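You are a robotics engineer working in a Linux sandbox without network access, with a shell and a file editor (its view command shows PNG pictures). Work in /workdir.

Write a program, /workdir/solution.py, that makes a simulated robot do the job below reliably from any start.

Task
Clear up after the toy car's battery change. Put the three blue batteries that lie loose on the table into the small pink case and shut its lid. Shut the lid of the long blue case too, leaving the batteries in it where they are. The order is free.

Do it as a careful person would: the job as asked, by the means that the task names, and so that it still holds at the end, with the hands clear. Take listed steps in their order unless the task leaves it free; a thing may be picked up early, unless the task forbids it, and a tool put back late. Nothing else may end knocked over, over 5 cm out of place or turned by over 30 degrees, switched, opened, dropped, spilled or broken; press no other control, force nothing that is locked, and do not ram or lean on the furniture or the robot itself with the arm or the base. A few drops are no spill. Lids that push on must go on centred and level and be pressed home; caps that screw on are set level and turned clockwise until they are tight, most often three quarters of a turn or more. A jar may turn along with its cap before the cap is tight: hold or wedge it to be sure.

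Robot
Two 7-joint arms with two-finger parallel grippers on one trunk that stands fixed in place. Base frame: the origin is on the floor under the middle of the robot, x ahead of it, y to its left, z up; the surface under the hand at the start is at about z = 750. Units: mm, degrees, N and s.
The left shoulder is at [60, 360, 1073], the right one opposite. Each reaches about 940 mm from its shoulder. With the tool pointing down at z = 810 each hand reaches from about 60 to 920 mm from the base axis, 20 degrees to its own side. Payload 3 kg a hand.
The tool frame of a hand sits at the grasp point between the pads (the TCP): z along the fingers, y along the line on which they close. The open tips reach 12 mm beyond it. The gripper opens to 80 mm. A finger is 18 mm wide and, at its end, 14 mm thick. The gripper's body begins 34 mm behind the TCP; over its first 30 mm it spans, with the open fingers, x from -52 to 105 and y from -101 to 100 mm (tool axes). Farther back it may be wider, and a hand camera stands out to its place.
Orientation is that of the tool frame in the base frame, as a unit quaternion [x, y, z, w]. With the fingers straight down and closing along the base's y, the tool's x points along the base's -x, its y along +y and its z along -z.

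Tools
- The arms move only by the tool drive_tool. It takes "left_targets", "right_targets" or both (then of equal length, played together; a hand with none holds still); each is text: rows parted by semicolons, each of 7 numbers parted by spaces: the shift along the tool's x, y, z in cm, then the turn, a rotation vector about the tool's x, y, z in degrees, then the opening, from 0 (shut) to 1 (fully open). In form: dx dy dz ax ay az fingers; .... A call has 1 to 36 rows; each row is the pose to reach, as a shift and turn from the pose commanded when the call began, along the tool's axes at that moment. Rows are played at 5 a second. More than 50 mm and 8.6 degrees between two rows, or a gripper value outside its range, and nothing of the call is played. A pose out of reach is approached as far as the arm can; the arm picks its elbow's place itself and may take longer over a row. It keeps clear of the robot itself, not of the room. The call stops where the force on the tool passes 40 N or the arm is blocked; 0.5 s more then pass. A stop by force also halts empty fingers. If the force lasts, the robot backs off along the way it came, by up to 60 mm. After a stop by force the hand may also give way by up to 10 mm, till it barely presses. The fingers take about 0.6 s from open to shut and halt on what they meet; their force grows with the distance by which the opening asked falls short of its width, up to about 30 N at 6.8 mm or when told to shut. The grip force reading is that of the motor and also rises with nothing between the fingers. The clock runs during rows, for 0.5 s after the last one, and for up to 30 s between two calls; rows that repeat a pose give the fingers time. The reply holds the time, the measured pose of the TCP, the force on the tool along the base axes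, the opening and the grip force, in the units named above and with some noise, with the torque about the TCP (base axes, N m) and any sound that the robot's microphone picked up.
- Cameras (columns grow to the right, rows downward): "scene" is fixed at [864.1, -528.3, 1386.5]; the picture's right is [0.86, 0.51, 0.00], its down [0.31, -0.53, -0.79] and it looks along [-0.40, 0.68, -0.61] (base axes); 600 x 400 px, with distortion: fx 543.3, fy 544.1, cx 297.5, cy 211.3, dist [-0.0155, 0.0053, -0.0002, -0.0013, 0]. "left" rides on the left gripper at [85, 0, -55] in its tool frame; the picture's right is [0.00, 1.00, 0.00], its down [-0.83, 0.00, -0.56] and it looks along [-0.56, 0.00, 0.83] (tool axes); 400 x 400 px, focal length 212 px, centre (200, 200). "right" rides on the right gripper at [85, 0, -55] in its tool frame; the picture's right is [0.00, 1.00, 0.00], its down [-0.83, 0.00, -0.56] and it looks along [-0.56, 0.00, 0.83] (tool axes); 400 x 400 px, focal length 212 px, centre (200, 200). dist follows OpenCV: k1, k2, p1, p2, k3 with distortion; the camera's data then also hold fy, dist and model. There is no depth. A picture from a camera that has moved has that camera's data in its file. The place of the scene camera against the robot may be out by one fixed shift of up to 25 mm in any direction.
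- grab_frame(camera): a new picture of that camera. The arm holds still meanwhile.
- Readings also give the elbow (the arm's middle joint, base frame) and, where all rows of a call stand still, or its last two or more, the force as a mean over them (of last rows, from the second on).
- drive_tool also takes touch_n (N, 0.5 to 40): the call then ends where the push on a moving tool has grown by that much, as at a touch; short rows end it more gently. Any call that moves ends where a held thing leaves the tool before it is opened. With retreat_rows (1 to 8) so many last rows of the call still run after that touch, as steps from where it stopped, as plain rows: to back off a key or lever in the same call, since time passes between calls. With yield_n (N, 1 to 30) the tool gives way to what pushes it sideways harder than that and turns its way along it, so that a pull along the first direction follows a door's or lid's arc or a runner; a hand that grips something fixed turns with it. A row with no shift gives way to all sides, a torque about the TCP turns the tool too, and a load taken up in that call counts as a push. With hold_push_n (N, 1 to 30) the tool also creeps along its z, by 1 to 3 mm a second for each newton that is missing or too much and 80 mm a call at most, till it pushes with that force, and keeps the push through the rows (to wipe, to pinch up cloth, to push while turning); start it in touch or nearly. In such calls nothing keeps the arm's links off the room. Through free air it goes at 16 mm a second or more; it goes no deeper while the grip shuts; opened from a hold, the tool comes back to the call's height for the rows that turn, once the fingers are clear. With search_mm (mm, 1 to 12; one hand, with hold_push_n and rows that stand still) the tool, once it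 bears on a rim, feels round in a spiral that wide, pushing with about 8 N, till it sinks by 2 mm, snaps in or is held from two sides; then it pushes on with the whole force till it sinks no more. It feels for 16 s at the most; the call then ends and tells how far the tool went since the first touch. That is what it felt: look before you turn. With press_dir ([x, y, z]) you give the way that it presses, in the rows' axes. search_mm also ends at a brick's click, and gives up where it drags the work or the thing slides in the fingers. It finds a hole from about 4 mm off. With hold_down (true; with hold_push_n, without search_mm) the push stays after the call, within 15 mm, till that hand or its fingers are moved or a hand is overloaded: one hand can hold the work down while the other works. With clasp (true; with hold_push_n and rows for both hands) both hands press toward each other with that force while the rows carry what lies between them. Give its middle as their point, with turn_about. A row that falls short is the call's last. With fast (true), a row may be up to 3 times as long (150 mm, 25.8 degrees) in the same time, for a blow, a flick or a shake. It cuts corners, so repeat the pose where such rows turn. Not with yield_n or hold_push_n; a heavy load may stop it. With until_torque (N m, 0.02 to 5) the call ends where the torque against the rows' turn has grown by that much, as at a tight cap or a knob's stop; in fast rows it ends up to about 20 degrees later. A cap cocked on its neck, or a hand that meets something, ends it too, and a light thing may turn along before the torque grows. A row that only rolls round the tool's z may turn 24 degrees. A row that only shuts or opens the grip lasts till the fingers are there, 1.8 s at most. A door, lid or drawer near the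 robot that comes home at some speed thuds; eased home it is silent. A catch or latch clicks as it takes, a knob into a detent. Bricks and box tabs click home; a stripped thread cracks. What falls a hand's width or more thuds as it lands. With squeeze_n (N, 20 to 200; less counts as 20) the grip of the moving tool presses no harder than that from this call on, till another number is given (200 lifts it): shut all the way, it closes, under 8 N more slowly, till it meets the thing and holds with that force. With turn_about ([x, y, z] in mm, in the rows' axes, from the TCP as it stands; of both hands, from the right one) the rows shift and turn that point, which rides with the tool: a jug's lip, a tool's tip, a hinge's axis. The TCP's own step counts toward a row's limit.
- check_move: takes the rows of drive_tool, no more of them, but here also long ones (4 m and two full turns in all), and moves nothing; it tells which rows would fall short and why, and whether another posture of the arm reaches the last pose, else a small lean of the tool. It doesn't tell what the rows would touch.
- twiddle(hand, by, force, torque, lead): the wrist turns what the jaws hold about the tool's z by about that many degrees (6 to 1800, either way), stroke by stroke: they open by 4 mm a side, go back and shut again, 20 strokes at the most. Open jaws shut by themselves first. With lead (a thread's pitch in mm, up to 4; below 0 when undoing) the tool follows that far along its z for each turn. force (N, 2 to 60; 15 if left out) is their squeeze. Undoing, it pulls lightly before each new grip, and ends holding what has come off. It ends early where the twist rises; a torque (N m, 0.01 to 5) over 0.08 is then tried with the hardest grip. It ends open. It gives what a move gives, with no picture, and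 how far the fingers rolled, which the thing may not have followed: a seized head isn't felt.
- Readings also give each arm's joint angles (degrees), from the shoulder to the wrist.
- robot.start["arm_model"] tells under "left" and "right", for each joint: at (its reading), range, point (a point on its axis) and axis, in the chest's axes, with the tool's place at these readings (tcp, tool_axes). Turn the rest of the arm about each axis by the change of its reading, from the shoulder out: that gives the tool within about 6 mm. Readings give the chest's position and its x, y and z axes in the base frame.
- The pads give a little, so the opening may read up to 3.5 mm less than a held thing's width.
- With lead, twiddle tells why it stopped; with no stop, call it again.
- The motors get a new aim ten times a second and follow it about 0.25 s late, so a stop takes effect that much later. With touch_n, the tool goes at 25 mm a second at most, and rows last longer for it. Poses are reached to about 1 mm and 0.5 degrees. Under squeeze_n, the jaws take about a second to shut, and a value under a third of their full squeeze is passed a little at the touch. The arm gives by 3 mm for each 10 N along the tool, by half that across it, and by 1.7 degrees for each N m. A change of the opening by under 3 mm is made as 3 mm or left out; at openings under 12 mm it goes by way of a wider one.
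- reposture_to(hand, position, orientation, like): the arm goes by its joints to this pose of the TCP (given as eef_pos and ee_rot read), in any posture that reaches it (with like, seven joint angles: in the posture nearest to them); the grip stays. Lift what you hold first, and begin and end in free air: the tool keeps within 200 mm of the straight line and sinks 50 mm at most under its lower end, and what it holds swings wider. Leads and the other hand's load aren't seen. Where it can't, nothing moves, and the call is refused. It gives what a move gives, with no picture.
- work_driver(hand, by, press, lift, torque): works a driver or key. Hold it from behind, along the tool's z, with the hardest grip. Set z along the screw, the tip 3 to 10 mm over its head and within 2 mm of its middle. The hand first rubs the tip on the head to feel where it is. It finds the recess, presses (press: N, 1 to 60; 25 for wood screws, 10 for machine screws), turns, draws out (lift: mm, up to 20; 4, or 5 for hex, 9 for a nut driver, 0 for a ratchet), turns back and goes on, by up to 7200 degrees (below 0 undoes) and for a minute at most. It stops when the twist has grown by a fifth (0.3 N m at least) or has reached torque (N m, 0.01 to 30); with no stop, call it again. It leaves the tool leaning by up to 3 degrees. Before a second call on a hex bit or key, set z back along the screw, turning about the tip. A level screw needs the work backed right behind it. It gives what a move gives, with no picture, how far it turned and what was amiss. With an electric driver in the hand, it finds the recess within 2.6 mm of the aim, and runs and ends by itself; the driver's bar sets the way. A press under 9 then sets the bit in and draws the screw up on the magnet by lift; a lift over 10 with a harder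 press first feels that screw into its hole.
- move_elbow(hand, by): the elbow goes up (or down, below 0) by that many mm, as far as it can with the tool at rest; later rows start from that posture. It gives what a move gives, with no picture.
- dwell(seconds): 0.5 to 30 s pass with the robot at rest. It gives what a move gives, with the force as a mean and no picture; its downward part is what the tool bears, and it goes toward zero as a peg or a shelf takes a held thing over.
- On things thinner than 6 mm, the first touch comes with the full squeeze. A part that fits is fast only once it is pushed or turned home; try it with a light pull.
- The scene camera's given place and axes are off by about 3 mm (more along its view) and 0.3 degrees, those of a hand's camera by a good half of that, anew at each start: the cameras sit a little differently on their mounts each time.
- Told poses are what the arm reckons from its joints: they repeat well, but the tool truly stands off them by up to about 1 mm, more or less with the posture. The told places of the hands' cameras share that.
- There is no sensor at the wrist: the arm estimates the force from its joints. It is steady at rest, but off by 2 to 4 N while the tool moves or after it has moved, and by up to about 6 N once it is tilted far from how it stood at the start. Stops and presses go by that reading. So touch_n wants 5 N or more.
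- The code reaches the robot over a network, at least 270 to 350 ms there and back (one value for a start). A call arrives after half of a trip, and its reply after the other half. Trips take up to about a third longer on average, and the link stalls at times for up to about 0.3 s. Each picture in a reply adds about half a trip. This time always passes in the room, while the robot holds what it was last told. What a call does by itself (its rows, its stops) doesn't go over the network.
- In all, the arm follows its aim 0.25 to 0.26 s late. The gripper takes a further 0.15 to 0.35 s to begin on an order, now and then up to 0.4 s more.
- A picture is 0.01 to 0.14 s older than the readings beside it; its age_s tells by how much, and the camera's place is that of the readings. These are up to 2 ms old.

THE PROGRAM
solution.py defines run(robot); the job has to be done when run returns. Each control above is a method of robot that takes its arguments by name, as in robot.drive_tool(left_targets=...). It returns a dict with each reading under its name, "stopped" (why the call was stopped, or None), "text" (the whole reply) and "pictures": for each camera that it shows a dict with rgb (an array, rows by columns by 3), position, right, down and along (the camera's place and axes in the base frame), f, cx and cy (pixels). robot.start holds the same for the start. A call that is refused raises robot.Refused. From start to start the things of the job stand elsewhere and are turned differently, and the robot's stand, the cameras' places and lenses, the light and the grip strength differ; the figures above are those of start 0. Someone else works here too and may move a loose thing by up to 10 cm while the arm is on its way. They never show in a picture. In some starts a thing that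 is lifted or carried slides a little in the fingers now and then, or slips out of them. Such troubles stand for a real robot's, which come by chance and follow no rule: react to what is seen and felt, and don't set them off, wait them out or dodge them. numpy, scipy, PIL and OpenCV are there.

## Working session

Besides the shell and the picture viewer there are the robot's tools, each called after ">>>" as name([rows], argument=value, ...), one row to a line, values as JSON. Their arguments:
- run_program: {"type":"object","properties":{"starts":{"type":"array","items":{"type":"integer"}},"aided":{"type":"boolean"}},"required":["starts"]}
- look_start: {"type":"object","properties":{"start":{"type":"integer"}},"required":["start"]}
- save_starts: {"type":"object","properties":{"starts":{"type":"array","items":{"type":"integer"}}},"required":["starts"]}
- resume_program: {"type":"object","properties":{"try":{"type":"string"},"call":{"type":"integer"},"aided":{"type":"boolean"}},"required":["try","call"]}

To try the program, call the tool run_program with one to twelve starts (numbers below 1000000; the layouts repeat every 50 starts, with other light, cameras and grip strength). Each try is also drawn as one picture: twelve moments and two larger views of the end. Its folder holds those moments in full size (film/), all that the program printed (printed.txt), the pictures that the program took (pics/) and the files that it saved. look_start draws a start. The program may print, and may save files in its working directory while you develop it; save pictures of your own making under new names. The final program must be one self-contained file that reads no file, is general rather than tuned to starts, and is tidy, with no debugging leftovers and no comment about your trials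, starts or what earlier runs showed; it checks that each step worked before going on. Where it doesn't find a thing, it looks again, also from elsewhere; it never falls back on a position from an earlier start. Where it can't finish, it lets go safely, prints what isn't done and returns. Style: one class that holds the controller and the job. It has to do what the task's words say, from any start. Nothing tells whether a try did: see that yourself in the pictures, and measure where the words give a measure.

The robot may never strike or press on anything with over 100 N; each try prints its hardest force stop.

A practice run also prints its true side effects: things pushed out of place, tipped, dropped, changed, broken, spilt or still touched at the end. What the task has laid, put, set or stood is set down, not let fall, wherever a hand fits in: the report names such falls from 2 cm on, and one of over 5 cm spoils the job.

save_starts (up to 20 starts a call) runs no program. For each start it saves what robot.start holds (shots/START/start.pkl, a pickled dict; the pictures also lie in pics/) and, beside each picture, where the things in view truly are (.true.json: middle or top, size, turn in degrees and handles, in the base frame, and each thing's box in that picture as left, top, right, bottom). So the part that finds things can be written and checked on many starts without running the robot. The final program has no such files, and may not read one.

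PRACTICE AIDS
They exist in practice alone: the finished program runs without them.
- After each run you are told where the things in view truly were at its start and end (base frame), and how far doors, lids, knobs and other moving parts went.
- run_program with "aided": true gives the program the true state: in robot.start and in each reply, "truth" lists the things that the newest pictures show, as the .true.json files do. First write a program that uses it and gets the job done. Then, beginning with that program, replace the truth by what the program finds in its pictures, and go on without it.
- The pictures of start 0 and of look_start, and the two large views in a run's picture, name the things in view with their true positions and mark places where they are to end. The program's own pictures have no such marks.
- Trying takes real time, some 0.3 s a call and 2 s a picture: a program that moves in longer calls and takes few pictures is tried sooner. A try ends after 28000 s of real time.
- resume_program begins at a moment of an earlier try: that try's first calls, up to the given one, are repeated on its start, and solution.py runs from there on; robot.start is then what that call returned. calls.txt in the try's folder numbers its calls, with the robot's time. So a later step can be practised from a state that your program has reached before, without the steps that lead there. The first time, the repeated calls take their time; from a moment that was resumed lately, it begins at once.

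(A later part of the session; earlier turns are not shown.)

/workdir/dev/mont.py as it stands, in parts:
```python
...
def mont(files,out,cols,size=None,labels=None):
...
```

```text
truly, parts that move: pink case lid turns from 0 (shut) to 95 (open) degrees: 90 at the start, 90 to 90 on the way, 90 at the end; blue case lid turns from 0 (shut) to 95 (open) degrees: 90 at the start, 90 to 90 on the way, 90 at the end; reverse button slides from 0 (shut) to 2 (open) mm: -0 at the start, -0 to -0 on the way, -0 at the end; forward button slides from 0 (shut) to 2 (open) mm: -0 at the start, -0 to -0 on the way, -0 at the end; rear wheel pair turns from 0 (shut) to 360 (open) degrees: -0 at the start, -0 to -0 on the way, -0 at the end; front wheel pair turns from 0 (shut) to 360 (open) degrees: -0 at the start, -0 to -0 on the way, -0 at the end; clear case lid turns from 0 (shut) to 95 (open) degrees: -0 at the start, -0 to -0 on the way, -0 at the end
0, 72.5, -10.1] {}
  like [ 12.   1.  -2. 108.   3.  86.  10.] 0.0
JUMP right [ 560 -260 1120] -> [560.4, -260.0, 1119.5] F [0.0, -1.0, 1.9] w 80.1 0.1 None 4.1 [8.3, 0.9, 2.0, 107.8, 2.7, 86.1, 9.6] {}
  like [  5.  55.   7.  27.  -1. 123.  10.] 0.38
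JUMP right [ 720 -260 1100] -> [720.1, -259.8, 1100.1] F [-1.0, -1.9, 2.1] w 80.1 0.0 None 8.1 [6.4, 55.1, 3.5, 26.4, 1.1, 123.2, 9.3] {}
REFUSED right [700, -40, 1100] [ 19.  48.  12.  41.   0. 108.  29.] 17.683516318021596 it found no way there; nothing moved
  like [ 31.   5.   2. 103.   8.  85.  32.] 0.0
JUMP right [ 500  -40 1120] -> [499.7, -39.2, 1119.9] F [-0.4, -0.7, 2.1] w 80.1 0.0 None 12.9 [24.8, 5.4, 8.6, 102.7, 7.6, 84.5, 31.8] {}
  like [  1.  19.   5. 110.  -1.  61.   6.] 0.0
JUMP right [ 640. -300.  950.] -> [639.7, -300.7, 950.4] F [-0.7, 0.4, 2.3] w 80.1 0.0 None 15.4 [1.4, 19.0, 4.5, 109.7, -0.3, 61.3, 5.8] {}
  like [ -5. -42.  -9. 149.  -6.  73. -10.] 0.0
JUMP right [ 380 -450 1120] -> [379.7, -450.2, 1119.9] F [-1.0, 0.1, 0.7] w 80.1 0.1 None 18.8 [-6.0, -41.8, -8.1, 149.0, -5.7, 72.6, -10.1] {}
  like [ 12.   1.  -2. 108.   3.  86.  10.] 0.0
JUMP left [ 560  260 1120] -> [560.7, 259.3, 1119.8] F [2.3, -1.0, -0.2] w 80.1 0.1 None 21.2 [9.7, 1.0, 0.6, 107.8, 2.6, 86.0, 9.8] {}
  like [  5.  55.   7.  27.  -1. 123.  10.] 0.2
JUMP left [ 720  260 1100] -> [720.0, 259.9, 1100.0] F [1.1, 0.1, 0.2] w 80.1 0.0 None 25.2 [6.5, 55.1, 3.4, 26.5, 1.0, 123.2, 9.3] {}
REFUSED left [700, 40, 1100] [ 19.  48.  12.  41.   0. 108.  28.] 17.443027243651642 it found no way there; nothing moved
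  like [ 31.   5.   2. 103.   8.  85.  32.] 0.0
JUMP left [ 500   40 1120] -> [499.9, 40.4, 1119.9] F [2.0, 0.7, 1.8] w 80.1 0.0 None 29.9 [25.1, 5.4, 8.2, 102.7, 7.6, 84.6, 32.0] {}
  like [ 45.  37. -10.  89.  -0.  46.  39.] 0.0
JUMP left [650. -68. 930.] -> [650.1, -68.4, 929.2] F [1.0, 0.3, -2.6] w 80.1 0.1 None 32.7 [45.6, 36.8, -10.5, 89.4, 0.0, 46.4, 38.6] {}
  like [16. 49. -4. 73. -5. 34. 18.] 0.0
JUMP left [868. 179. 930.] -> [867.7, 179.1, 930.2] F [1.2, 1.0, -1.6] w 80.1 0.0 None 35.2 [15.8, 49.5, -3.7, 72.5, -5.1, 34.2, 17.4] {}
  like [ 21.   0.   0. 145.   7.  25. -24.] 0.0
JUMP left [520. 186. 930.] -> [519.5, 186.0, 929.8] F [1.3, 1.3, 0.5] w 80.1 0.0 None 39.0 [15.9, 0.3, 4.8, 145.1, 7.0, 24.9, -23.7] {}
  like [  17.   71.    6.   27.   -2.   73. -200.] 0.55
JUMP left [852.8  87.5 940. ] -> [851.8, 87.3, 939.5] F [0.7, 1.0, -0.5] w 80.1 0.0 None 45.0 [15.5, 70.6, 9.9, 27.7, -6.3, 72.7, -199.0] {}

start 9: the program ran to its end; ended at 64 s after 33 calls; force stops 0; side effects: none; picture: runs/006_start9/film.png
truly, at the start (base frame, mm): toy car battery middle [677.0, -48.0, 757.0], turned -44.0 degrees; pink case top [742.0, 141.0, 754.0], turned 44.0 degrees; toy car battery middle [520.0, 118.0, 757.0], turned 156.0 degrees; toy car battery middle [456.0, 1.0, 757.0], turned 89.0 degrees; pink case lid middle [708.0, 177.0, 818.0], turned to 90.0 degrees (shut 0.0, open 95.0); blue case lid middle [613.0, -250.0, 808.0], turned to 90.0 degrees (shut 0.0, open 95.0); new battery middle [550.0, -184.0, 761.0], turned -88.0 degrees; new battery middle [566.0, -186.0, 761.0], turned -91.0 degrees; blue case middle [570.0, -250.0, 760.0], turned -90.0 degrees; new battery middle [583.0, -192.0, 761.0], turned 94.0 degrees;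 pink case middle [742.0, 141.0, 761.0], turned 44.0 degrees; plush bee middle [767.0, 367.0, 778.0]; reverse button middle [697.0, 483.0, 777.0], slid to -0.0 (shut 0.0, open 2.0); radio car middle [830.0, -320.0, 778.0], turned -90.0 degrees; forward button middle [696.0, 500.0, 777.0], slid to -0.0 (shut 0.0, open 2.0); remote control middle [662.0, 490.0, 763.0], turned -86.0 degrees
truly, at the end (base frame, mm): toy car battery middle [677.0, -48.0, 757.0], turned -44.0 degrees; pink case top [742.0, 141.0, 754.0], turned 44.0 degrees; toy car battery middle [520.0, 118.0, 757.0], turned 156.0 degrees; toy car battery middle [456.0, 1.0, 757.0], turned 89.0 degrees; pink case lid middle [708.0, 177.0, 818.0], turned to 90.0 degrees (shut 0.0, open 95.0); blue case lid middle [613.0, -250.0, 808.0], turned to 90.0 degrees (shut 0.0, open 95.0); pink case middle [742.0, 141.0, 761.0], turned 44.0 degrees; plush bee middle [767.0, 367.0, 778.0]; remote control middle [662.0, 490.0, 763.0], turned -86.0 degrees; new battery middle [583.0, -192.0, 761.0], turned 94.0 degrees; new battery middle [566.0, -186.0, 761.0], turned -91.0 degrees; plush lamb middle [848.0, 495.0, 778.0]; new battery middle [550.0, -184.0, 761.0], turned -88.0 degrees
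truly, parts that move: pink case lid turns from 0 (shut) to 95 (open) degrees: 90 at the start, 90 to 90 on the way, 90 at the end; blue case lid turns from 0 (shut) to 95 (open) degrees: 90 at the start, 90 to 90 on the way, 90 at the end; reverse button slides from 0 (shut) to 2 (open) mm: -0 at the start, -0 to -0 on the way, -0 at the end; forward button slides from 0 (shut) to 2 (open) mm: -0 at the start, -0 to -0 on the way, -0 at the end; rear wheel pair turns from 0 (shut) to 360 (open) degrees: -0 at the start, -0 to -0 on the way, -0 at the end; front wheel pair turns from 0 (shut) to 360 (open) degrees: -0 at the start, -0 to -0 on the way, -0 at the end; clear case lid turns from 0 (shut) to 95 (open) degrees: -0 at the start, -0 to -0 on the way, -0 at the end
103.   8.  85.  32.] 0.0
JUMP right [ 500  -40 1120] -> [500.0, -40.0, 1120.1] F [0.3, 0.6, 1.9] w 79.9 0.1 None 13.5 [27.0, 5.3, 6.3, 102.8, 7.6, 84.4, 31.9] {}
  like [ 13.  13.  -1. 119.   3.  58.  10.] 0.0
JUMP right [ 590. -250.  950.] -> [589.2, -249.8, 949.9] F [-1.9, -1.2, 0.2] w 79.9 0.0 None 15.8 [14.3, 12.5, -3.2, 119.4, 3.2, 58.1, 9.2] {}
  like [ -5. -42.  -9. 149.  -6.  73. -10.] 0.0
JUMP right [ 380 -450 1120] -> [379.4, -450.0, 1119.8] F [0.0, -0.4, 1.8] w 79.9 0.0 None 19.1 [-5.1, -41.9, -8.9, 148.9, -6.0, 72.7, -10.1] {}
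  like [ 12.   1.  -2. 108.   3.  86.  10.] 0.0
JUMP left [ 560  260 1120] -> [560.1, 259.9, 1119.9] F [-0.3, -1.2, -0.7] w 79.9 0.1 None 21.4 [9.1, 1.0, 1.2, 107.7, 2.4, 86.2, 9.8] {}
  like [  5.  54.   7.  28.  -1. 122.  10.] 0.01
JUMP left [ 720  260 1100] -> [719.9, 260.3, 1099.9] F [0.7, -0.7, -1.2] w 79.9 0.0 None 25.3 [6.7, 55.1, 2.3, 26.4, 2.1, 123.2, 9.2] {}
REFUSED left [700, 40, 1100] [ 18.  48.  13.  41.  -0. 108.  29.] 17.22950479884408 it found no way there; nothing moved
  like [ 31.   5.   2. 103.   8.  85.  32.] 0.0
JUMP left [ 500   40 1120] -> [499.9, 39.7, 1120.0] F [2.8, 0.6, -1.4] w 79.9 0.0 None 30.2 [26.4, 5.5, 6.9, 102.5, 7.8, 84.7, 31.8] {}
  like [ 35.  37.  -2.  88.   4.  45. -13.] 0.0
JUMP left [677. -48. 930.] -> [677.3, -47.8, 930.0] F [2.7, -2.3, -3.2] w 79.9 0.0 None 32.9 [33.8, 37.3, -0.8, 88.2, 3.1, 44.7, -12.8] {}
  like [ 28.   4.   0. 140.  -2.  26.   5.] 0.0
JUMP left [520. 118. 930.] -> [520.0, 118.2, 929.7] F [2.2, -0.7, 0.3] w 79.9 0.2 None 36.1 [29.3, 4.3, -1.5, 139.9, -1.7, 25.9, 5.3] {}
  like [ 36.   7.   6. 134.  13.  33. -61.] 0.0
JUMP left [456.   1. 930.] -> [456.0, 1.0, 929.5] F [0.9, -2.5, -0.5] w 79.9 0.0 None 39.4 [34.6, 7.4, 6.6, 134.4, 12.5, 32.2, -60.3] {}
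  like [  -2.   31.   20.   99.   -8.   43. -206.] 0.0
JUMP left [727.6 155.7 940. ] -> [727.0, 155.8, 940.2] F [-0.3, -1.7, -1.3] w 79.9 0.2 None 44.6 [-2.1, 31.4, 20.8, 99.0, -8.1, 42.8, -205.6] {}
  like [14. 38.  3. 83.  3. 61. 75.] 0.0
JUMP left [741.4 141.3 940. ] -> [741.6, 141.3, 939.9] F [1.9, 0.0, -0.2] w 79.9 0.0 None 52.9 [15.1, 37.9, 2.1, 82.6, 4.1, 60.8, 74.6] {}
  like [  16.   48.    5.   69.   -8.   73. -203.] 0.0
JUMP left [748.3 134.1 910. ] -> [748.6, 133.9, 910.7] F [-0.1, -0.4, -0.3] w 79.9 0.1 None 61.1 [14.5, 47.9, 7.3, 68.7, -10.3, 72.9, -202.5] {}
GO left [748.6 133.9 910.7] -> [748.6, 133.9, 910.5] F [0.0, -0.5, -0.3] w 13.3 0.0 None 62.8 [14.5, 47.9, 7.2, 68.7, -10.3, 72.9, -202.4] {}

start 11: the program ran to its end; ended at 51 s after 33 calls; force stops 0; side effects: none; picture: runs/006_start11/film.png
truly, at the start (base frame, mm): toy car battery middle [702.0, 226.0, 757.0], turned 125.0 degrees; pink case top [652.0, 13.0, 754.0], turned -146.0 degrees; toy car battery middle [779.0, 39.0, 757.0], turned 113.0 degrees; toy car battery middle [531.0, 212.0, 757.0], turned 54.0 degrees; pink case lid middle [680.0, -29.0, 818.0], turned to 90.0 degrees (shut 0.0, open 95.0); blue case lid middle [713.0, -250.0, 808.0], turned to 90.0 degrees (shut 0.0, open 95.0); new battery middle [650.0, -184.0, 761.0], turned -88.0 degrees; new battery middle [666.0, -186.0, 761.0], turned -91.0 degrees; blue case middle [670.0, -250.0, 760.0], turned -90.0 degrees; new battery middle [683.0, -192.0, 761.0], turned 94.0 degrees; pink case middle [652.0, 13.0, 761.0], turned -146.0 degrees; rear wheel pair middle [815.0, -320.0, 764.0], turned to -0.0 degrees (shut 0.0, open 360.0); radio car middle [870.0, -320.0, 778.0], turned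 -90.0 degrees; plush bee middle [867.0, 367.0, 778.0]; reverse button middle [797.0, 483.0, 777.0], slid to -0.0 (shut 0.0, open 2.0); remote control middle [762.0, 490.0, 763.0], turned -86.0 degrees
truly, at the end (base frame, mm): toy car battery middle [702.0, 226.0, 757.0], turned 125.0 degrees; pink case top [652.0, 13.0, 754.0], turned -146.0 degrees; toy car battery middle [779.0, 39.0, 757.0], turned 113.0 degrees; toy car battery middle [531.0, 212.0, 757.0], turned 54.0 degrees; pink case lid middle [680.0, -29.0, 818.0], turned to 90.0 degrees (shut 0.0, open 95.0); blue case lid middle [713.0, -250.0, 808.0], turned to 90.0 degrees (shut 0.0, open 95.0); pink case middle [652.0, 13.0, 761.0], turned -146.0 degrees; new battery middle [650.0, -184.0, 761.0], turned -88.0 degrees; new battery middle [666.0, -186.0, 761.0], turned -91.0 degrees; new battery middle [683.0, -192.0, 761.0], turned 94.0 degrees; blue case middle [670.0, -250.0, 760.0], turned -90.0 degrees; rear wheel pair middle [815.0, -320.0, 764.0], turned to -0.0 degrees (shut 0.0, open 360.0); radio car middle [870.0, -320.0, 778.0], turned -90.0 degrees; plush bee middle [867.0, 367.0, 778.0]
truly, parts that move: pink case lid turns from 0 (shut) to 95 (open) degrees: 90 at the start, 90 to 90 on the way, 90 at the end; blue case lid turns from 0 (shut) to 95 (open) degrees: 90 at the start, 90 to 90 on the way, 90 at the end; rear wheel pair turns from 0 (shut) to 360 (open) degrees: -0 at the start, -0 to -0 on the way, -0 at the end; reverse button slides from 0 (shut) to 2 (open) mm: -0 at the start, -0 to -0 on the way, -0 at the end; front wheel pair turns from 0 (shut) to 360 (open) degrees: -0 at the start, -0 to -0 on the way, -0 at the end
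 moved
  like [ 31.   5.   2. 103.   8.  85.  32.] 0.0
JUMP right [ 500  -40 1120] -> [500.0, -39.7, 1120.4] F [-1.7, -0.5, 0.3] w 80.1 0.2 None 12.5 [25.4, 5.6, 8.1, 102.4, 7.3, 84.9, 32.0] {}
  like [11. 28. -2. 95.  3. 66.  8.] 0.0
JUMP right [ 690. -250.  950.] -> [689.5, -250.2, 950.5] F [-1.0, -0.4, -0.2] w 80.1 0.1 None 14.8 [10.6, 28.4, -1.5, 94.9, 3.0, 66.8, 7.9] {}
  like [ -5. -42.  -9. 149.  -6.  73. -10.] 0.0
JUMP right [ 380 -450 1120] -> [379.6, -449.9, 1120.0] F [-0.1, 1.7, 1.5] w 80.1 0.0 None 18.2 [-4.6, -41.8, -9.3, 148.8, -6.4, 72.9, -9.4] {}
  like [ 12.   1.  -2. 108.   3.  86.  10.] 0.0
JUMP left [ 560  260 1120] -> [559.8, 259.4, 1119.8] F [0.1, 1.0, 0.3] w 80.1 0.2 None 20.7 [9.9, 0.7, 0.5, 108.0, 2.4, 85.8, 9.8] {}
  like [  5.  55.   7.  27.  -1. 123.  10.] 0.37
JUMP left [ 720  260 1100] -> [720.0, 260.2, 1100.6] F [-0.2, 0.1, 0.5] w 80.1 0.1 None 24.5 [6.6, 55.1, 2.6, 26.4, 1.7, 123.2, 9.0] {}
REFUSED left [700, 40, 1100] [ 18.  48.  13.  41.  -0. 108.  29.] 17.686037201939413 it found no way there; nothing moved
  like [ 31.   5.   2. 103.   8.  85.  32.] 0.0
JUMP left [ 500   40 1120] -> [499.7, 39.9, 1120.6] F [1.1, 0.8, 1.3] w 80.1 0.0 None 29.0 [26.7, 5.6, 6.7, 102.4, 7.4, 84.9, 31.9] {}
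  like [  3.  25.   8. 109.   6.  40. -49.] 0.0
JUMP left [702. 226. 930.] -> [702.3, 226.2, 929.8] F [-1.3, -1.1, -0.7] w 80.1 0.0 None 32.5 [3.6, 24.8, 7.6, 108.4, 6.1, 40.1, -49.4] {}
  like [ 22.  49.   0.  67.   8.  57. -48.] 0.0
JUMP left [779.  39. 930.] -> [779.4, 38.6, 929.7] F [-0.2, 0.5, 0.3] w 80.1 0.1 None 35.3 [22.5, 49.1, 0.4, 66.8, 8.0, 57.0, -48.1] {}
  like [ 18.   3.   1. 140. -16.  36.  86.] 0.0
JUMP left [531. 212. 930.] -> [530.7, 212.1, 929.8] F [-0.4, 0.6, 0.3] w 80.1 0.0 None 40.1 [20.1, 2.4, -1.0, 139.8, -16.7, 35.8, 86.6] {}
  like [ 33.  41.  -1.  75.  -4.  73. -23.] 0.0
JUMP left [663.8  -4.1 940. ] -> [663.9, -4.1, 939.7] F [0.3, -0.2, 0.3] w 80.1 0.0 None 44.2 [31.9, 41.4, 0.3, 75.2, -4.3, 72.6, -22.8] {}
  like [ 30.  34.   1.  88.  -4.  61. -38.] 0.0
JUMP left [652.8  12.5 940. ] -> [652.9, 12.8, 940.0] F [0.2, 0.0, 0.3] w 80.1 0.0 None 46.2 [28.7, 33.8, 3.0, 88.9, -5.7, 61.1, -36.8] {}
  like [ 29.  29.   1. 105.   7.  37. -32.] 0.0
JUMP left [647.3  20.8 910. ] -> [647.4, 20.2, 910.0] F [0.9, -0.5, 0.2] w 80.1 0.1 None 48.5 [27.4, 29.2, 2.2, 104.8, 5.5, 37.2, -31.4] {}
GO left [647.4  20.2 910. ] -> [647.5, 21.0, 909.9] F [0.7, -0.5, 0.1] w 13.6 0.1 None 50.1 [27.3, 29.2, 2.2, 104.8, 5.5, 37.3, -31.5] {}

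start 16: the program ran to its end; ended at 53 s after 33 calls; force stops 0; side effects: none; picture: runs/006_start16/film.png
truly, at the start (base frame, mm): toy car battery middle [820.0, 245.0, 757.0], turned -37.0 degrees; pink case top [541.0, 278.0, 754.0], turned 55.0 degrees; toy car battery middle [760.0, 245.0, 757.0], turned 121.0 degrees; toy car battery middle [724.0, 322.0, 757.0], turned -151.0 degrees; pink case lid middle [500.0, 306.0, 818.0], turned to 90.0 degrees (shut 0.0, open 95.0); blue case lid middle [613.0, -200.0, 808.0], turned to 90.0 degrees (shut 0.0, open 95.0); pink case middle [541.0, 278.0, 761.0], turned 55.0 degrees; new battery middle [583.0, -142.0, 761.0], turned 94.0 degrees; new battery middle [566.0, -136.0, 761.0], turned -91.0 degrees; blue case middle [570.0, -200.0, 760.0], turned -90.0 degrees; new battery middle [550.0, -134.0, 761.0], turned -88.0 degrees; rear wheel pair middle [844.0, -213.0, 764.0], turned to -0.0 degrees (shut 0.0, open 360.0); radio car middle [899.0, -213.0, 778.0], turned -90.0 degrees; plush bee middle [767.0, 417.0, 778.0]; reverse button middle [697.0, 533.0, 777.0], slid to -0.0 (shut 0.0, open 2.0); remote control middle [662.0, 540.0, 763.0], turned -86.0 degrees
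truly, at the end (base frame, mm): pink case top [541.0, 278.0, 754.0], turned 55.0 degrees; pink case lid middle [500.0, 306.0, 818.0], turned to 90.0 degrees (shut 0.0, open 95.0); blue case lid middle [613.0, -200.0, 808.0], turned to 90.0 degrees (shut 0.0, open 95.0); pink case middle [541.0, 278.0, 761.0], turned 55.0 degrees; remote control middle [662.0, 540.0, 763.0], turned -86.0 degrees; new battery middle [550.0, -134.0, 761.0], turned -88.0 degrees; new battery middle [566.0, -136.0, 761.0], turned -91.0 degrees; new battery middle [583.0, -142.0, 761.0], turned 94.0 degrees
truly, parts that move: pink case lid turns from 0 (shut) to 95 (open) degrees: 90 at the start, 90 to 90 on the way, 90 at the end; blue case lid turns from 0 (shut) to 95 (open) degrees: 90 at the start, 90 to 90 on the way, 90 at the end; rear wheel pair turns from 0 (shut) to 360 (open) degrees: -0 at the start, -0 to -0 on the way, -0 at the end; reverse button slides from 0 (shut) to 2 (open) mm: -0 at the start, -0 to -0 on the way, -0 at the end; front wheel pair turns from 0 (shut) to 360 (open) degrees: -0 at the start, -0 to -0 on the way, -0 at the end; test button slides from 0 (shut) to 3 (open) mm: -0 at the start, -0 to -0 on the way, -0 at the end; forward button slides from 0 (shut) to 2 (open) mm: -0 at the start, -0 to -0 on the way, -0 at the end; clear case lid turns from 0 (shut) to 95 (open) degrees: -0 at the start, -0 to -0 on the way, -0 at the end
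   8.  85.  32.] 0.0
JUMP right [ 500  -40 1120] -> [499.9, -39.8, 1120.6] F [0.2, -1.4, -0.3] w 80.0 0.1 None 13.5 [26.0, 5.5, 7.5, 102.5, 7.3, 84.8, 31.9] {}
  like [ 16.  14.   1. 117.   3.  59.  14.] 0.0
JUMP right [ 590. -200.  950.] -> [590.0, -200.3, 949.9] F [0.8, -0.1, -0.1] w 80.0 0.0 None 15.7 [16.0, 14.4, 0.0, 116.7, 3.2, 58.8, 13.9] {}
  like [ -5. -42.  -9. 149.  -6.  73. -10.] 0.0
JUMP right [ 380 -450 1120] -> [379.6, -450.3, 1120.6] F [1.0, 1.0, -0.9] w 80.0 0.0 None 18.8 [-5.0, -41.8, -9.0, 148.8, -6.2, 72.8, -9.8] {}
  like [ 12.   1.  -2. 108.   3.  86.  10.] 0.0
JUMP left [ 560  260 1120] -> [560.0, 259.5, 1120.2] F [0.1, 1.4, -1.2] w 80.0 0.0 None 21.2 [9.7, 0.8, 0.7, 107.9, 2.6, 85.9, 9.9] {}
  like [  5.  55.   7.  27.  -1. 123.  10.] 0.06
JUMP left [ 720  260 1100] -> [719.9, 259.8, 1100.1] F [-0.5, 0.0, 0.2] w 80.0 0.1 None 25.1 [6.4, 55.1, 3.3, 26.4, 1.2, 123.2, 9.2] {}
REFUSED left [700, 40, 1100] [ 18.  48.  13.  41.  -0. 108.  29.] 17.341211658320507 it found no way there; nothing moved
  like [ 31.   5.   2. 103.   8.  85.  32.] 0.0
JUMP left [ 500   40 1120] -> [500.2, 39.7, 1120.0] F [0.7, 0.6, 0.1] w 80.0 0.0 None 29.7 [26.7, 5.5, 6.8, 102.5, 7.4, 84.7, 32.1] {}
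  like [  5.  44.   4.  77.   2.  51. -31.] 0.0
JUMP left [820. 245. 930.] -> [819.4, 245.0, 929.7] F [-0.4, -0.8, 0.5] w 80.0 0.0 None 32.8 [5.4, 43.7, 3.3, 76.7, 3.4, 51.2, -31.6] {}
  like [  1.  34.   8.  94.   4.  47. -54.] 0.0
JUMP left [760. 245. 930.] -> [759.9, 244.9, 931.0] F [1.2, 0.0, -1.8] w 80.0 0.1 None 35.1 [-0.1, 33.6, 9.5, 94.0, 3.4, 46.2, -53.8] {}
  like [  4.  25.   0. 107.  -9.  39.  40.] 0.0
JUMP left [724. 322. 930.] -> [724.2, 322.1, 929.9] F [0.8, -0.7, 0.6] w 80.0 0.1 None 38.9 [5.3, 25.6, -1.3, 107.1, -7.5, 39.3, 38.6] {}
  like [   9.   -5.   -1.  149.    2.   25. -188.] 0.0
JUMP left [523.7 289.3 940. ] -> [523.2, 289.0, 940.1] F [1.0, -1.2, -0.1] w 80.0 0.0 None 45.8 [8.8, -4.6, -0.2, 149.4, 3.1, 25.1, -188.9] {}
  like [   8.   -1.    2.  142.   -2.   33. -162.] 0.0
JUMP left [540.1 277.9 940. ] -> [540.0, 277.9, 939.4] F [0.1, 0.3, 0.1] w 80.0 0.0 None 48.0 [8.2, -0.5, 1.7, 142.3, -2.3, 33.3, -162.1] {}
  like [  11.    9.    0.  131.   -5.   49. -200.] 0.0
JUMP left [548.3 272.2 910. ] -> [548.1, 272.4, 909.6] F [0.1, -0.4, 0.2] w 80.0 0.1 None 50.5 [7.4, 9.6, 3.8, 130.7, -5.9, 49.2, -199.8] {}
GO left [548.1 272.4 909.6] -> [548.5, 272.2, 909.8] F [0.4, -0.4, 0.2] w 13.3 0.0 None 52.1 [7.4, 9.6, 3.8, 130.7, -5.9, 49.1, -199.6] {}

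start 18: the program ran to its end; ended at 41 s after 27 calls; force stops 0; side effects: none; picture: runs/006_start18/film.png
truly, at the start (base frame, mm): toy car battery middle [721.0, 115.0, 757.0], turned -133.0 degrees; pink case top [833.0, -21.0, 754.0], turned 23.0 degrees; toy car battery middle [610.0, 186.0, 757.0], turned -25.0 degrees; toy car battery middle [691.0, 187.0, 757.0], turned -174.0 degrees; pink case lid middle [813.0, 25.0, 818.0], turned to 90.0 degrees (shut 0.0, open 95.0); blue case lid middle [663.0, -250.0, 808.0], turned to 90.0 degrees (shut 0.0, open 95.0); blue case middle [620.0, -250.0, 760.0], turned -90.0 degrees; new battery middle [600.0, -184.0, 761.0], turned -88.0 degrees; new battery middle [616.0, -186.0, 761.0], turned -91.0 degrees; new battery middle [633.0, -192.0, 761.0], turned 94.0 degrees; rear wheel pair middle [894.0, -367.0, 764.0], turned to -0.0 degrees (shut 0.0, open 360.0)
truly, at the end (base frame, mm): toy car battery middle [721.0, 115.0, 757.0], turned -133.0 degrees; pink case top [833.0, -21.0, 754.0], turned 23.0 degrees; toy car battery middle [610.0, 186.0, 757.0], turned -25.0 degrees; toy car battery middle [691.0, 187.0, 757.0], turned -174.0 degrees; pink case lid middle [813.0, 25.0, 818.0], turned to 90.0 degrees (shut 0.0, open 95.0); blue case lid middle [663.0, -250.0, 808.0], turned to 90.0 degrees (shut 0.0, open 95.0)
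truly, parts that move: pink case lid turns from 0 (shut) to 95 (open) degrees: 90 at the start, 90 to 90 on the way, 90 at the end; blue case lid turns from 0 (shut) to 95 (open) degrees: 90 at the start, 90 to 90 on the way, 90 at the end; rear wheel pair turns from 0 (shut) to 360 (open) degrees: -0 at the start, -0 to -0 on the way, -0 at the end; front wheel pair turns from 0 (shut) to 360 (open) degrees: -0 at the start, -0 to -0 on the way, -0 at the end; reverse button slides from 0 (shut) to 2 (open) mm: -0 at the start, -0 to -0 on the way, -0 at the end; forward button slides from 0 (shut) to 2 (open) mm: -0 at the start, -0 to -0 on the way, -0 at the end; clear case lid turns from 0 (shut) to 95 (open) degrees: -0 at the start, -0 to -0 on the way, -0 at the end
-5.8, 72.6, -10.1] {}
  like [ 12.   1.  -2. 108.   3.  86.  10.] 0.0
JUMP right [ 560 -260 1120] -> [560.1, -260.3, 1119.6] F [-1.0, -1.2, 0.4] w 79.9 0.0 None 3.7 [5.4, 0.9, 4.9, 107.9, 2.6, 86.0, 9.8] {}
  like [  5.  55.   7.  27.  -1. 123.  10.] 0.2
JUMP right [ 720 -260 1100] -> [720.0, -260.2, 1099.9] F [-0.7, -1.4, -0.1] w 79.9 0.0 None 7.7 [6.6, 55.2, 2.5, 26.4, 1.8, 123.2, 9.1] {}
REFUSED right [700, -40, 1100] [ 19.  48.  12.  41.   0. 108.  28.] 17.458355051742245 it found no way there; nothing moved
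  like [ 31.   5.   2. 103.   8.  85.  32.] 0.0
JUMP right [ 500  -40 1120] -> [499.4, -39.7, 1119.8] F [0.7, -1.1, 0.3] w 79.9 0.0 None 12.4 [27.0, 5.2, 6.4, 103.0, 7.4, 84.3, 31.9] {}
  like [ 12.  20.  -2. 108.   3.  62.   9.] 0.0
JUMP right [ 640. -250.  950.] -> [639.9, -250.2, 950.4] F [0.1, 0.1, 0.0] w 79.9 0.0 None 14.6 [13.1, 20.2, -3.2, 107.9, 3.4, 62.0, 8.3] {}
  like [ -5. -42.  -9. 149.  -6.  73. -10.] 0.0
JUMP right [ 380 -450 1120] -> [379.0, -450.4, 1120.1] F [0.2, 0.3, -0.2] w 79.9 0.0 None 17.9 [-4.8, -42.0, -9.3, 149.0, -6.3, 72.7, -9.7] {}
  like [ 12.   1.  -2. 108.   3.  86.  10.] 0.0
JUMP left [ 560  260 1120] -> [560.7, 259.8, 1120.1] F [-1.7, 0.4, -0.5] w 79.9 0.1 None 20.4 [10.2, 0.9, 0.2, 107.8, 2.5, 86.0, 9.8] {}
  like [  5.  55.   7.  27.  -1. 123.  10.] 0.21
JUMP left [ 720  260 1100] -> [720.1, 260.1, 1100.2] F [-0.5, 1.0, 0.8] w 79.9 0.1 None 24.2 [6.8, 55.0, 1.8, 26.6, 2.5, 123.1, 9.4] {}
REFUSED left [700, 40, 1100] [ 19.  48.  12.  41.   0. 108.  28.] 17.49961045862476 it found no way there; nothing moved
  like [ 31.   5.   2. 103.   8.  85.  32.] 0.0
JUMP left [ 500   40 1120] -> [499.4, 39.9, 1120.2] F [0.5, 2.0, -1.0] w 79.9 0.0 None 28.9 [26.4, 5.4, 7.0, 102.7, 7.5, 84.6, 32.2] {}
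  like [29. 34. -8. 92. -6. 51. 73.] 0.0
JUMP left [721. 115. 930.] -> [720.9, 115.3, 929.7] F [-0.3, 1.7, -1.1] w 79.9 0.0 None 31.5 [30.2, 34.5, -9.7, 91.8, -4.7, 50.9, 72.5] {}
  like [ 14.  12.   3. 128.   1.  29.  -9.] 0.0
JUMP left [610. 186. 930.] -> [609.6, 186.2, 930.4] F [0.6, 0.1, -1.5] w 79.9 0.1 None 35.0 [10.8, 12.2, 6.5, 128.8, 0.1, 28.9, -8.2] {}
  like [ 18.  24.  -3. 111.  -4.  36.  25.] 0.0
JUMP left [691. 187. 930.] -> [690.7, 187.2, 929.9] F [1.0, 0.9, -0.6] w 79.9 0.1 None 37.5 [17.6, 23.6, -1.9, 110.6, -5.0, 36.9, 25.8] {}
  like [ -5. -42.  -9. 149.  -6.  73. -10.] 0.0
JUMP left [ 380  450 1120] -> [379.8, 450.4, 1120.0] F [0.8, 2.8, -0.7] w 79.9 0.0 None 40.9 [-5.4, -41.9, -8.6, 149.0, -6.0, 72.5, -9.9] {}

start 26: the program ran to its end; ended at 63 s after 34 calls; force stops 0; side effects: none; picture: runs/006_start26/film.png
truly, at the start (base frame, mm): toy car battery middle [861.0, 47.0, 757.0], turned 159.0 degrees; pink case top [745.0, -210.0, 754.0], turned 155.0 degrees; toy car battery middle [710.0, -85.0, 757.0], turned -61.0 degrees; toy car battery middle [770.0, 170.0, 757.0], turned -137.0 degrees; pink case lid middle [724.0, -255.0, 818.0], turned to 90.0 degrees (shut 0.0, open 95.0); blue case lid middle [663.0, -300.0, 808.0], turned to 90.0 degrees (shut 0.0, open 95.0); blue case middle [620.0, -300.0, 760.0], turned -90.0 degrees; new battery middle [600.0, -234.0, 761.0], turned -88.0 degrees; new battery middle [616.0, -236.0, 761.0], turned -91.0 degrees; new battery middle [633.0, -242.0, 761.0], turned 94.0 degrees; pink case middle [745.0, -210.0, 761.0], turned 155.0 degrees; plush bee middle [817.0, 317.0, 778.0]
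truly, at the end (base frame, mm): toy car battery middle [861.0, 47.0, 757.0], turned 159.0 degrees; pink case top [745.0, -210.0, 754.0], turned 155.0 degrees; toy car battery middle [710.0, -85.0, 757.0], turned -61.0 degrees; toy car battery middle [770.0, 170.0, 757.0], turned -137.0 degrees; pink case lid middle [724.0, -255.0, 818.0], turned to 90.0 degrees (shut 0.0, open 95.0); blue case lid middle [663.0, -300.0, 808.0], turned to 90.0 degrees (shut 0.0, open 95.0); pink case middle [745.0, -210.0, 761.0], turned 155.0 degrees; new battery middle [633.0, -242.0, 761.0], turned 94.0 degrees; new battery middle [616.0, -236.0, 761.0], turned -91.0 degrees; new battery middle [600.0, -234.0, 761.0], turned -88.0 degrees; blue case middle [620.0, -300.0, 760.0], turned -90.0 degrees; rear wheel pair middle [894.0, -418.0, 764.0], turned to -0.0 degrees (shut 0.0, open 360.0); radio car middle [949.0, -418.0, 778.0], turned -90.0 degrees; front wheel pair middle [1006.0, -418.0, 764.0], turned to -0.0 degrees (shut 0.0, open 360.0); test button middle [948.0, -548.0, 773.0], slid to -0.0 (shut 0.0, open 3.0); battery tester middle [960.0, -550.0, 764.0], turned -102.0 degrees
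truly, parts that move: pink case lid turns from 0 (shut) to 95 (open) degrees: 90 at the start, 90 to 90 on the way, 90 at the end; blue case lid turns from 0 (shut) to 95 (open) degrees: 90 at the start, 90 to 90 on the way, 90 at the end; rear wheel pair turns from 0 (shut) to 360 (open) degrees: -0 at the start, -0 to -0 on the way, -0 at the end; front wheel pair turns from 0 (shut) to 360 (open) degrees: -0 at the start, -0 to -0 on the way, -0 at the end; forward button slides from 0 (shut) to 2 (open) mm: -0 at the start, -0 to -0 on the way, -0 at the end; clear case lid turns from 0 (shut) to 95 (open) degrees: -0 at the start, -0 to -0 on the way, -0 at the end; reverse button slides from 0 (shut) to 2 (open) mm: -0 at the start, -0 to -0 on the way, -0 at the end; test button slides from 0 (shut) to 3 (open) mm: -0 at the start, -0 to -0 on the way, -0 at the end
ke [  1.  19.   5. 110.  -1.  61.   6.] 0.0
JUMP right [ 640. -300.  950.] -> [639.9, -299.4, 950.2] F [0.2, 0.5, 0.0] w 80.0 0.0 None 16.9 [1.6, 19.1, 4.4, 109.5, -0.4, 61.5, 6.1] {}
  like [ -5. -42.  -9. 149.  -6.  73. -10.] 0.0
JUMP right [ 380 -450 1120] -> [380.3, -449.5, 1120.0] F [0.8, 1.2, -0.2] w 80.0 0.0 None 21.1 [-5.8, -41.7, -8.2, 148.8, -5.6, 72.7, -10.3] {}
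  like [ 12.   1.  -2. 108.   3.  86.  10.] 0.0
JUMP left [ 560  260 1120] -> [560.3, 260.4, 1120.0] F [2.5, 0.9, -0.6] w 80.0 0.1 None 24.2 [9.4, 0.8, 0.7, 108.0, 2.8, 85.9, 9.5] {}
  like [  5.  55.   7.  27.  -1. 123.  10.] 0.24
JUMP left [ 720  260 1100] -> [719.9, 260.6, 1100.1] F [2.5, 1.5, -0.8] w 80.0 0.1 None 28.1 [7.1, 53.9, 1.1, 28.6, 2.8, 122.3, 8.9] {}
REFUSED left [700, 40, 1100] [ 19.  48.  12.  41.  -0. 108.  29.] 17.534295159524227 it found no way there; nothing moved
  like [ 31.   5.   2. 103.   8.  85.  32.] 0.0
JUMP left [ 500   40 1120] -> [500.0, 40.7, 1120.7] F [2.3, 0.1, -1.0] w 80.0 0.0 None 32.6 [25.4, 5.3, 7.9, 102.8, 7.7, 84.5, 31.8] {}
  like [25. 59. -4. 55. -9. 44. 29.] 0.0
JUMP left [861.  47. 930.] -> [860.9, 47.2, 930.2] F [0.6, 0.9, -0.7] w 80.0 0.1 None 35.8 [25.5, 59.2, -5.2, 54.8, -7.7, 43.5, 28.1] {}
  like [ 33.  48.   1.  69.   4.  54. -30.] 0.0
JUMP left [710. -85. 930.] -> [709.9, -85.0, 930.1] F [2.5, 1.5, 0.9] w 80.0 0.1 None 39.5 [32.0, 47.8, 2.3, 69.7, 3.4, 53.5, -29.3] {}
  like [24. 39. -9. 84. -4. 52. 62.] 0.0
JUMP left [770. 170. 930.] -> [770.5, 170.2, 930.3] F [1.4, 0.0, -0.2] w 80.0 0.1 None 43.3 [23.6, 39.1, -9.0, 84.5, -3.7, 51.6, 62.2] {}
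  like [ -5. -42.  -9. 149.  -6.  73. -10.] 0.0
JUMP left [ 380  450 1120] -> [379.7, 449.7, 1119.5] F [2.4, 1.0, 0.1] w 80.0 0.1 None 47.1 [-5.6, -41.9, -8.4, 149.1, -5.9, 72.5, -9.8] {}
  like [ 13.  30.  -4.  98.  14.  47. 116.] 0.0
JUMP right [ 736.1 -228.2  940. ] -> [736.1, -227.6, 939.8] F [-0.5, 1.6, 1.7] w 80.0 0.0 None 51.2 [12.7, 29.7, -3.6, 98.0, 13.8, 47.7, 115.6] {}
  like [12. 37.  0. 83. -1. 65. -5.] 0.0
JUMP right [ 744.5 -210.   940. ] -> [744.4, -209.5, 940.3] F [0.2, 0.4, 0.6] w 80.0 0.1 None 55.8 [10.8, 37.2, 2.2, 82.9, -1.9, 64.9, -4.2] {}
  like [ 19.  40.  -5.  84.  -7.  60. 114.] 0.0
JUMP right [ 748.7 -200.9  910. ] -> [748.3, -200.8, 909.8] F [0.3, 0.3, -1.6] w 80.0 0.1 None 60.3 [20.1, 39.9, -6.5, 83.8, -5.8, 60.1, 112.8] {}
GO right [ 748.3 -200.8  909.8] -> [749.0, -200.8, 909.9] F [0.2, -0.4, -1.4] w 13.6 0.0 None 61.9 [20.1, 40.0, -6.5, 83.6, -5.8, 60.2, 112.8] {}
```

```bash
cd /workdir/dev; cat > data.py <<'E'
import pickle,glob,numpy as np
def load(run='006'):
    D={}
    for f in sorted(glob.glob(f'/workdir/runs/{run}_start*/log.pkl')):
        s=int(f.split('start')[1].split('/')[0]); L=pickle.load(open(f,'rb')); th={}
        for r in L:
            r['pic']=list(r['pictures'].values())[0]; r['cam']=list(r['pictures'])[0]
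            for t in r['truth']:
                if 'centre' in t: th[(t['name'],tuple(t['centre']))]=t
        D[s]=(L,list(th.values()))
    return D
E
python3 -c "
from data import *; from mont import *; from cam import *
D=load()
ims=[];
for s in (2,7,11):
    L,th=D[s]; sel=[L[0],[r for r in L if r['tag']=='survey'][4],[r for r in L if r['tag']=='survey'][5],L[-1]]
    row2=[]
    for r in sel:
        im=r['pic']['rgb']; ims.append(im)
        l=np.log(cv2.GaussianBlur(im.astype(np.float32),(0,0),.8)+2); c=np.dstack([l[...,0]-l[...,1],l[...,2]-l[...,1]]); c-=np.median(c[:250].reshape(-1,2),0)
        row2.append(np.clip(np.dstack([128+c[...,0]*600,128-(c[...,0]*300+c[...,1]*150),128+c[...,1]*300]),0,255).astype(np.uint8))
    ims+=row2
mont(ims,'m1.png',4,size=(330,330))
"
```

```text
(no output)
```

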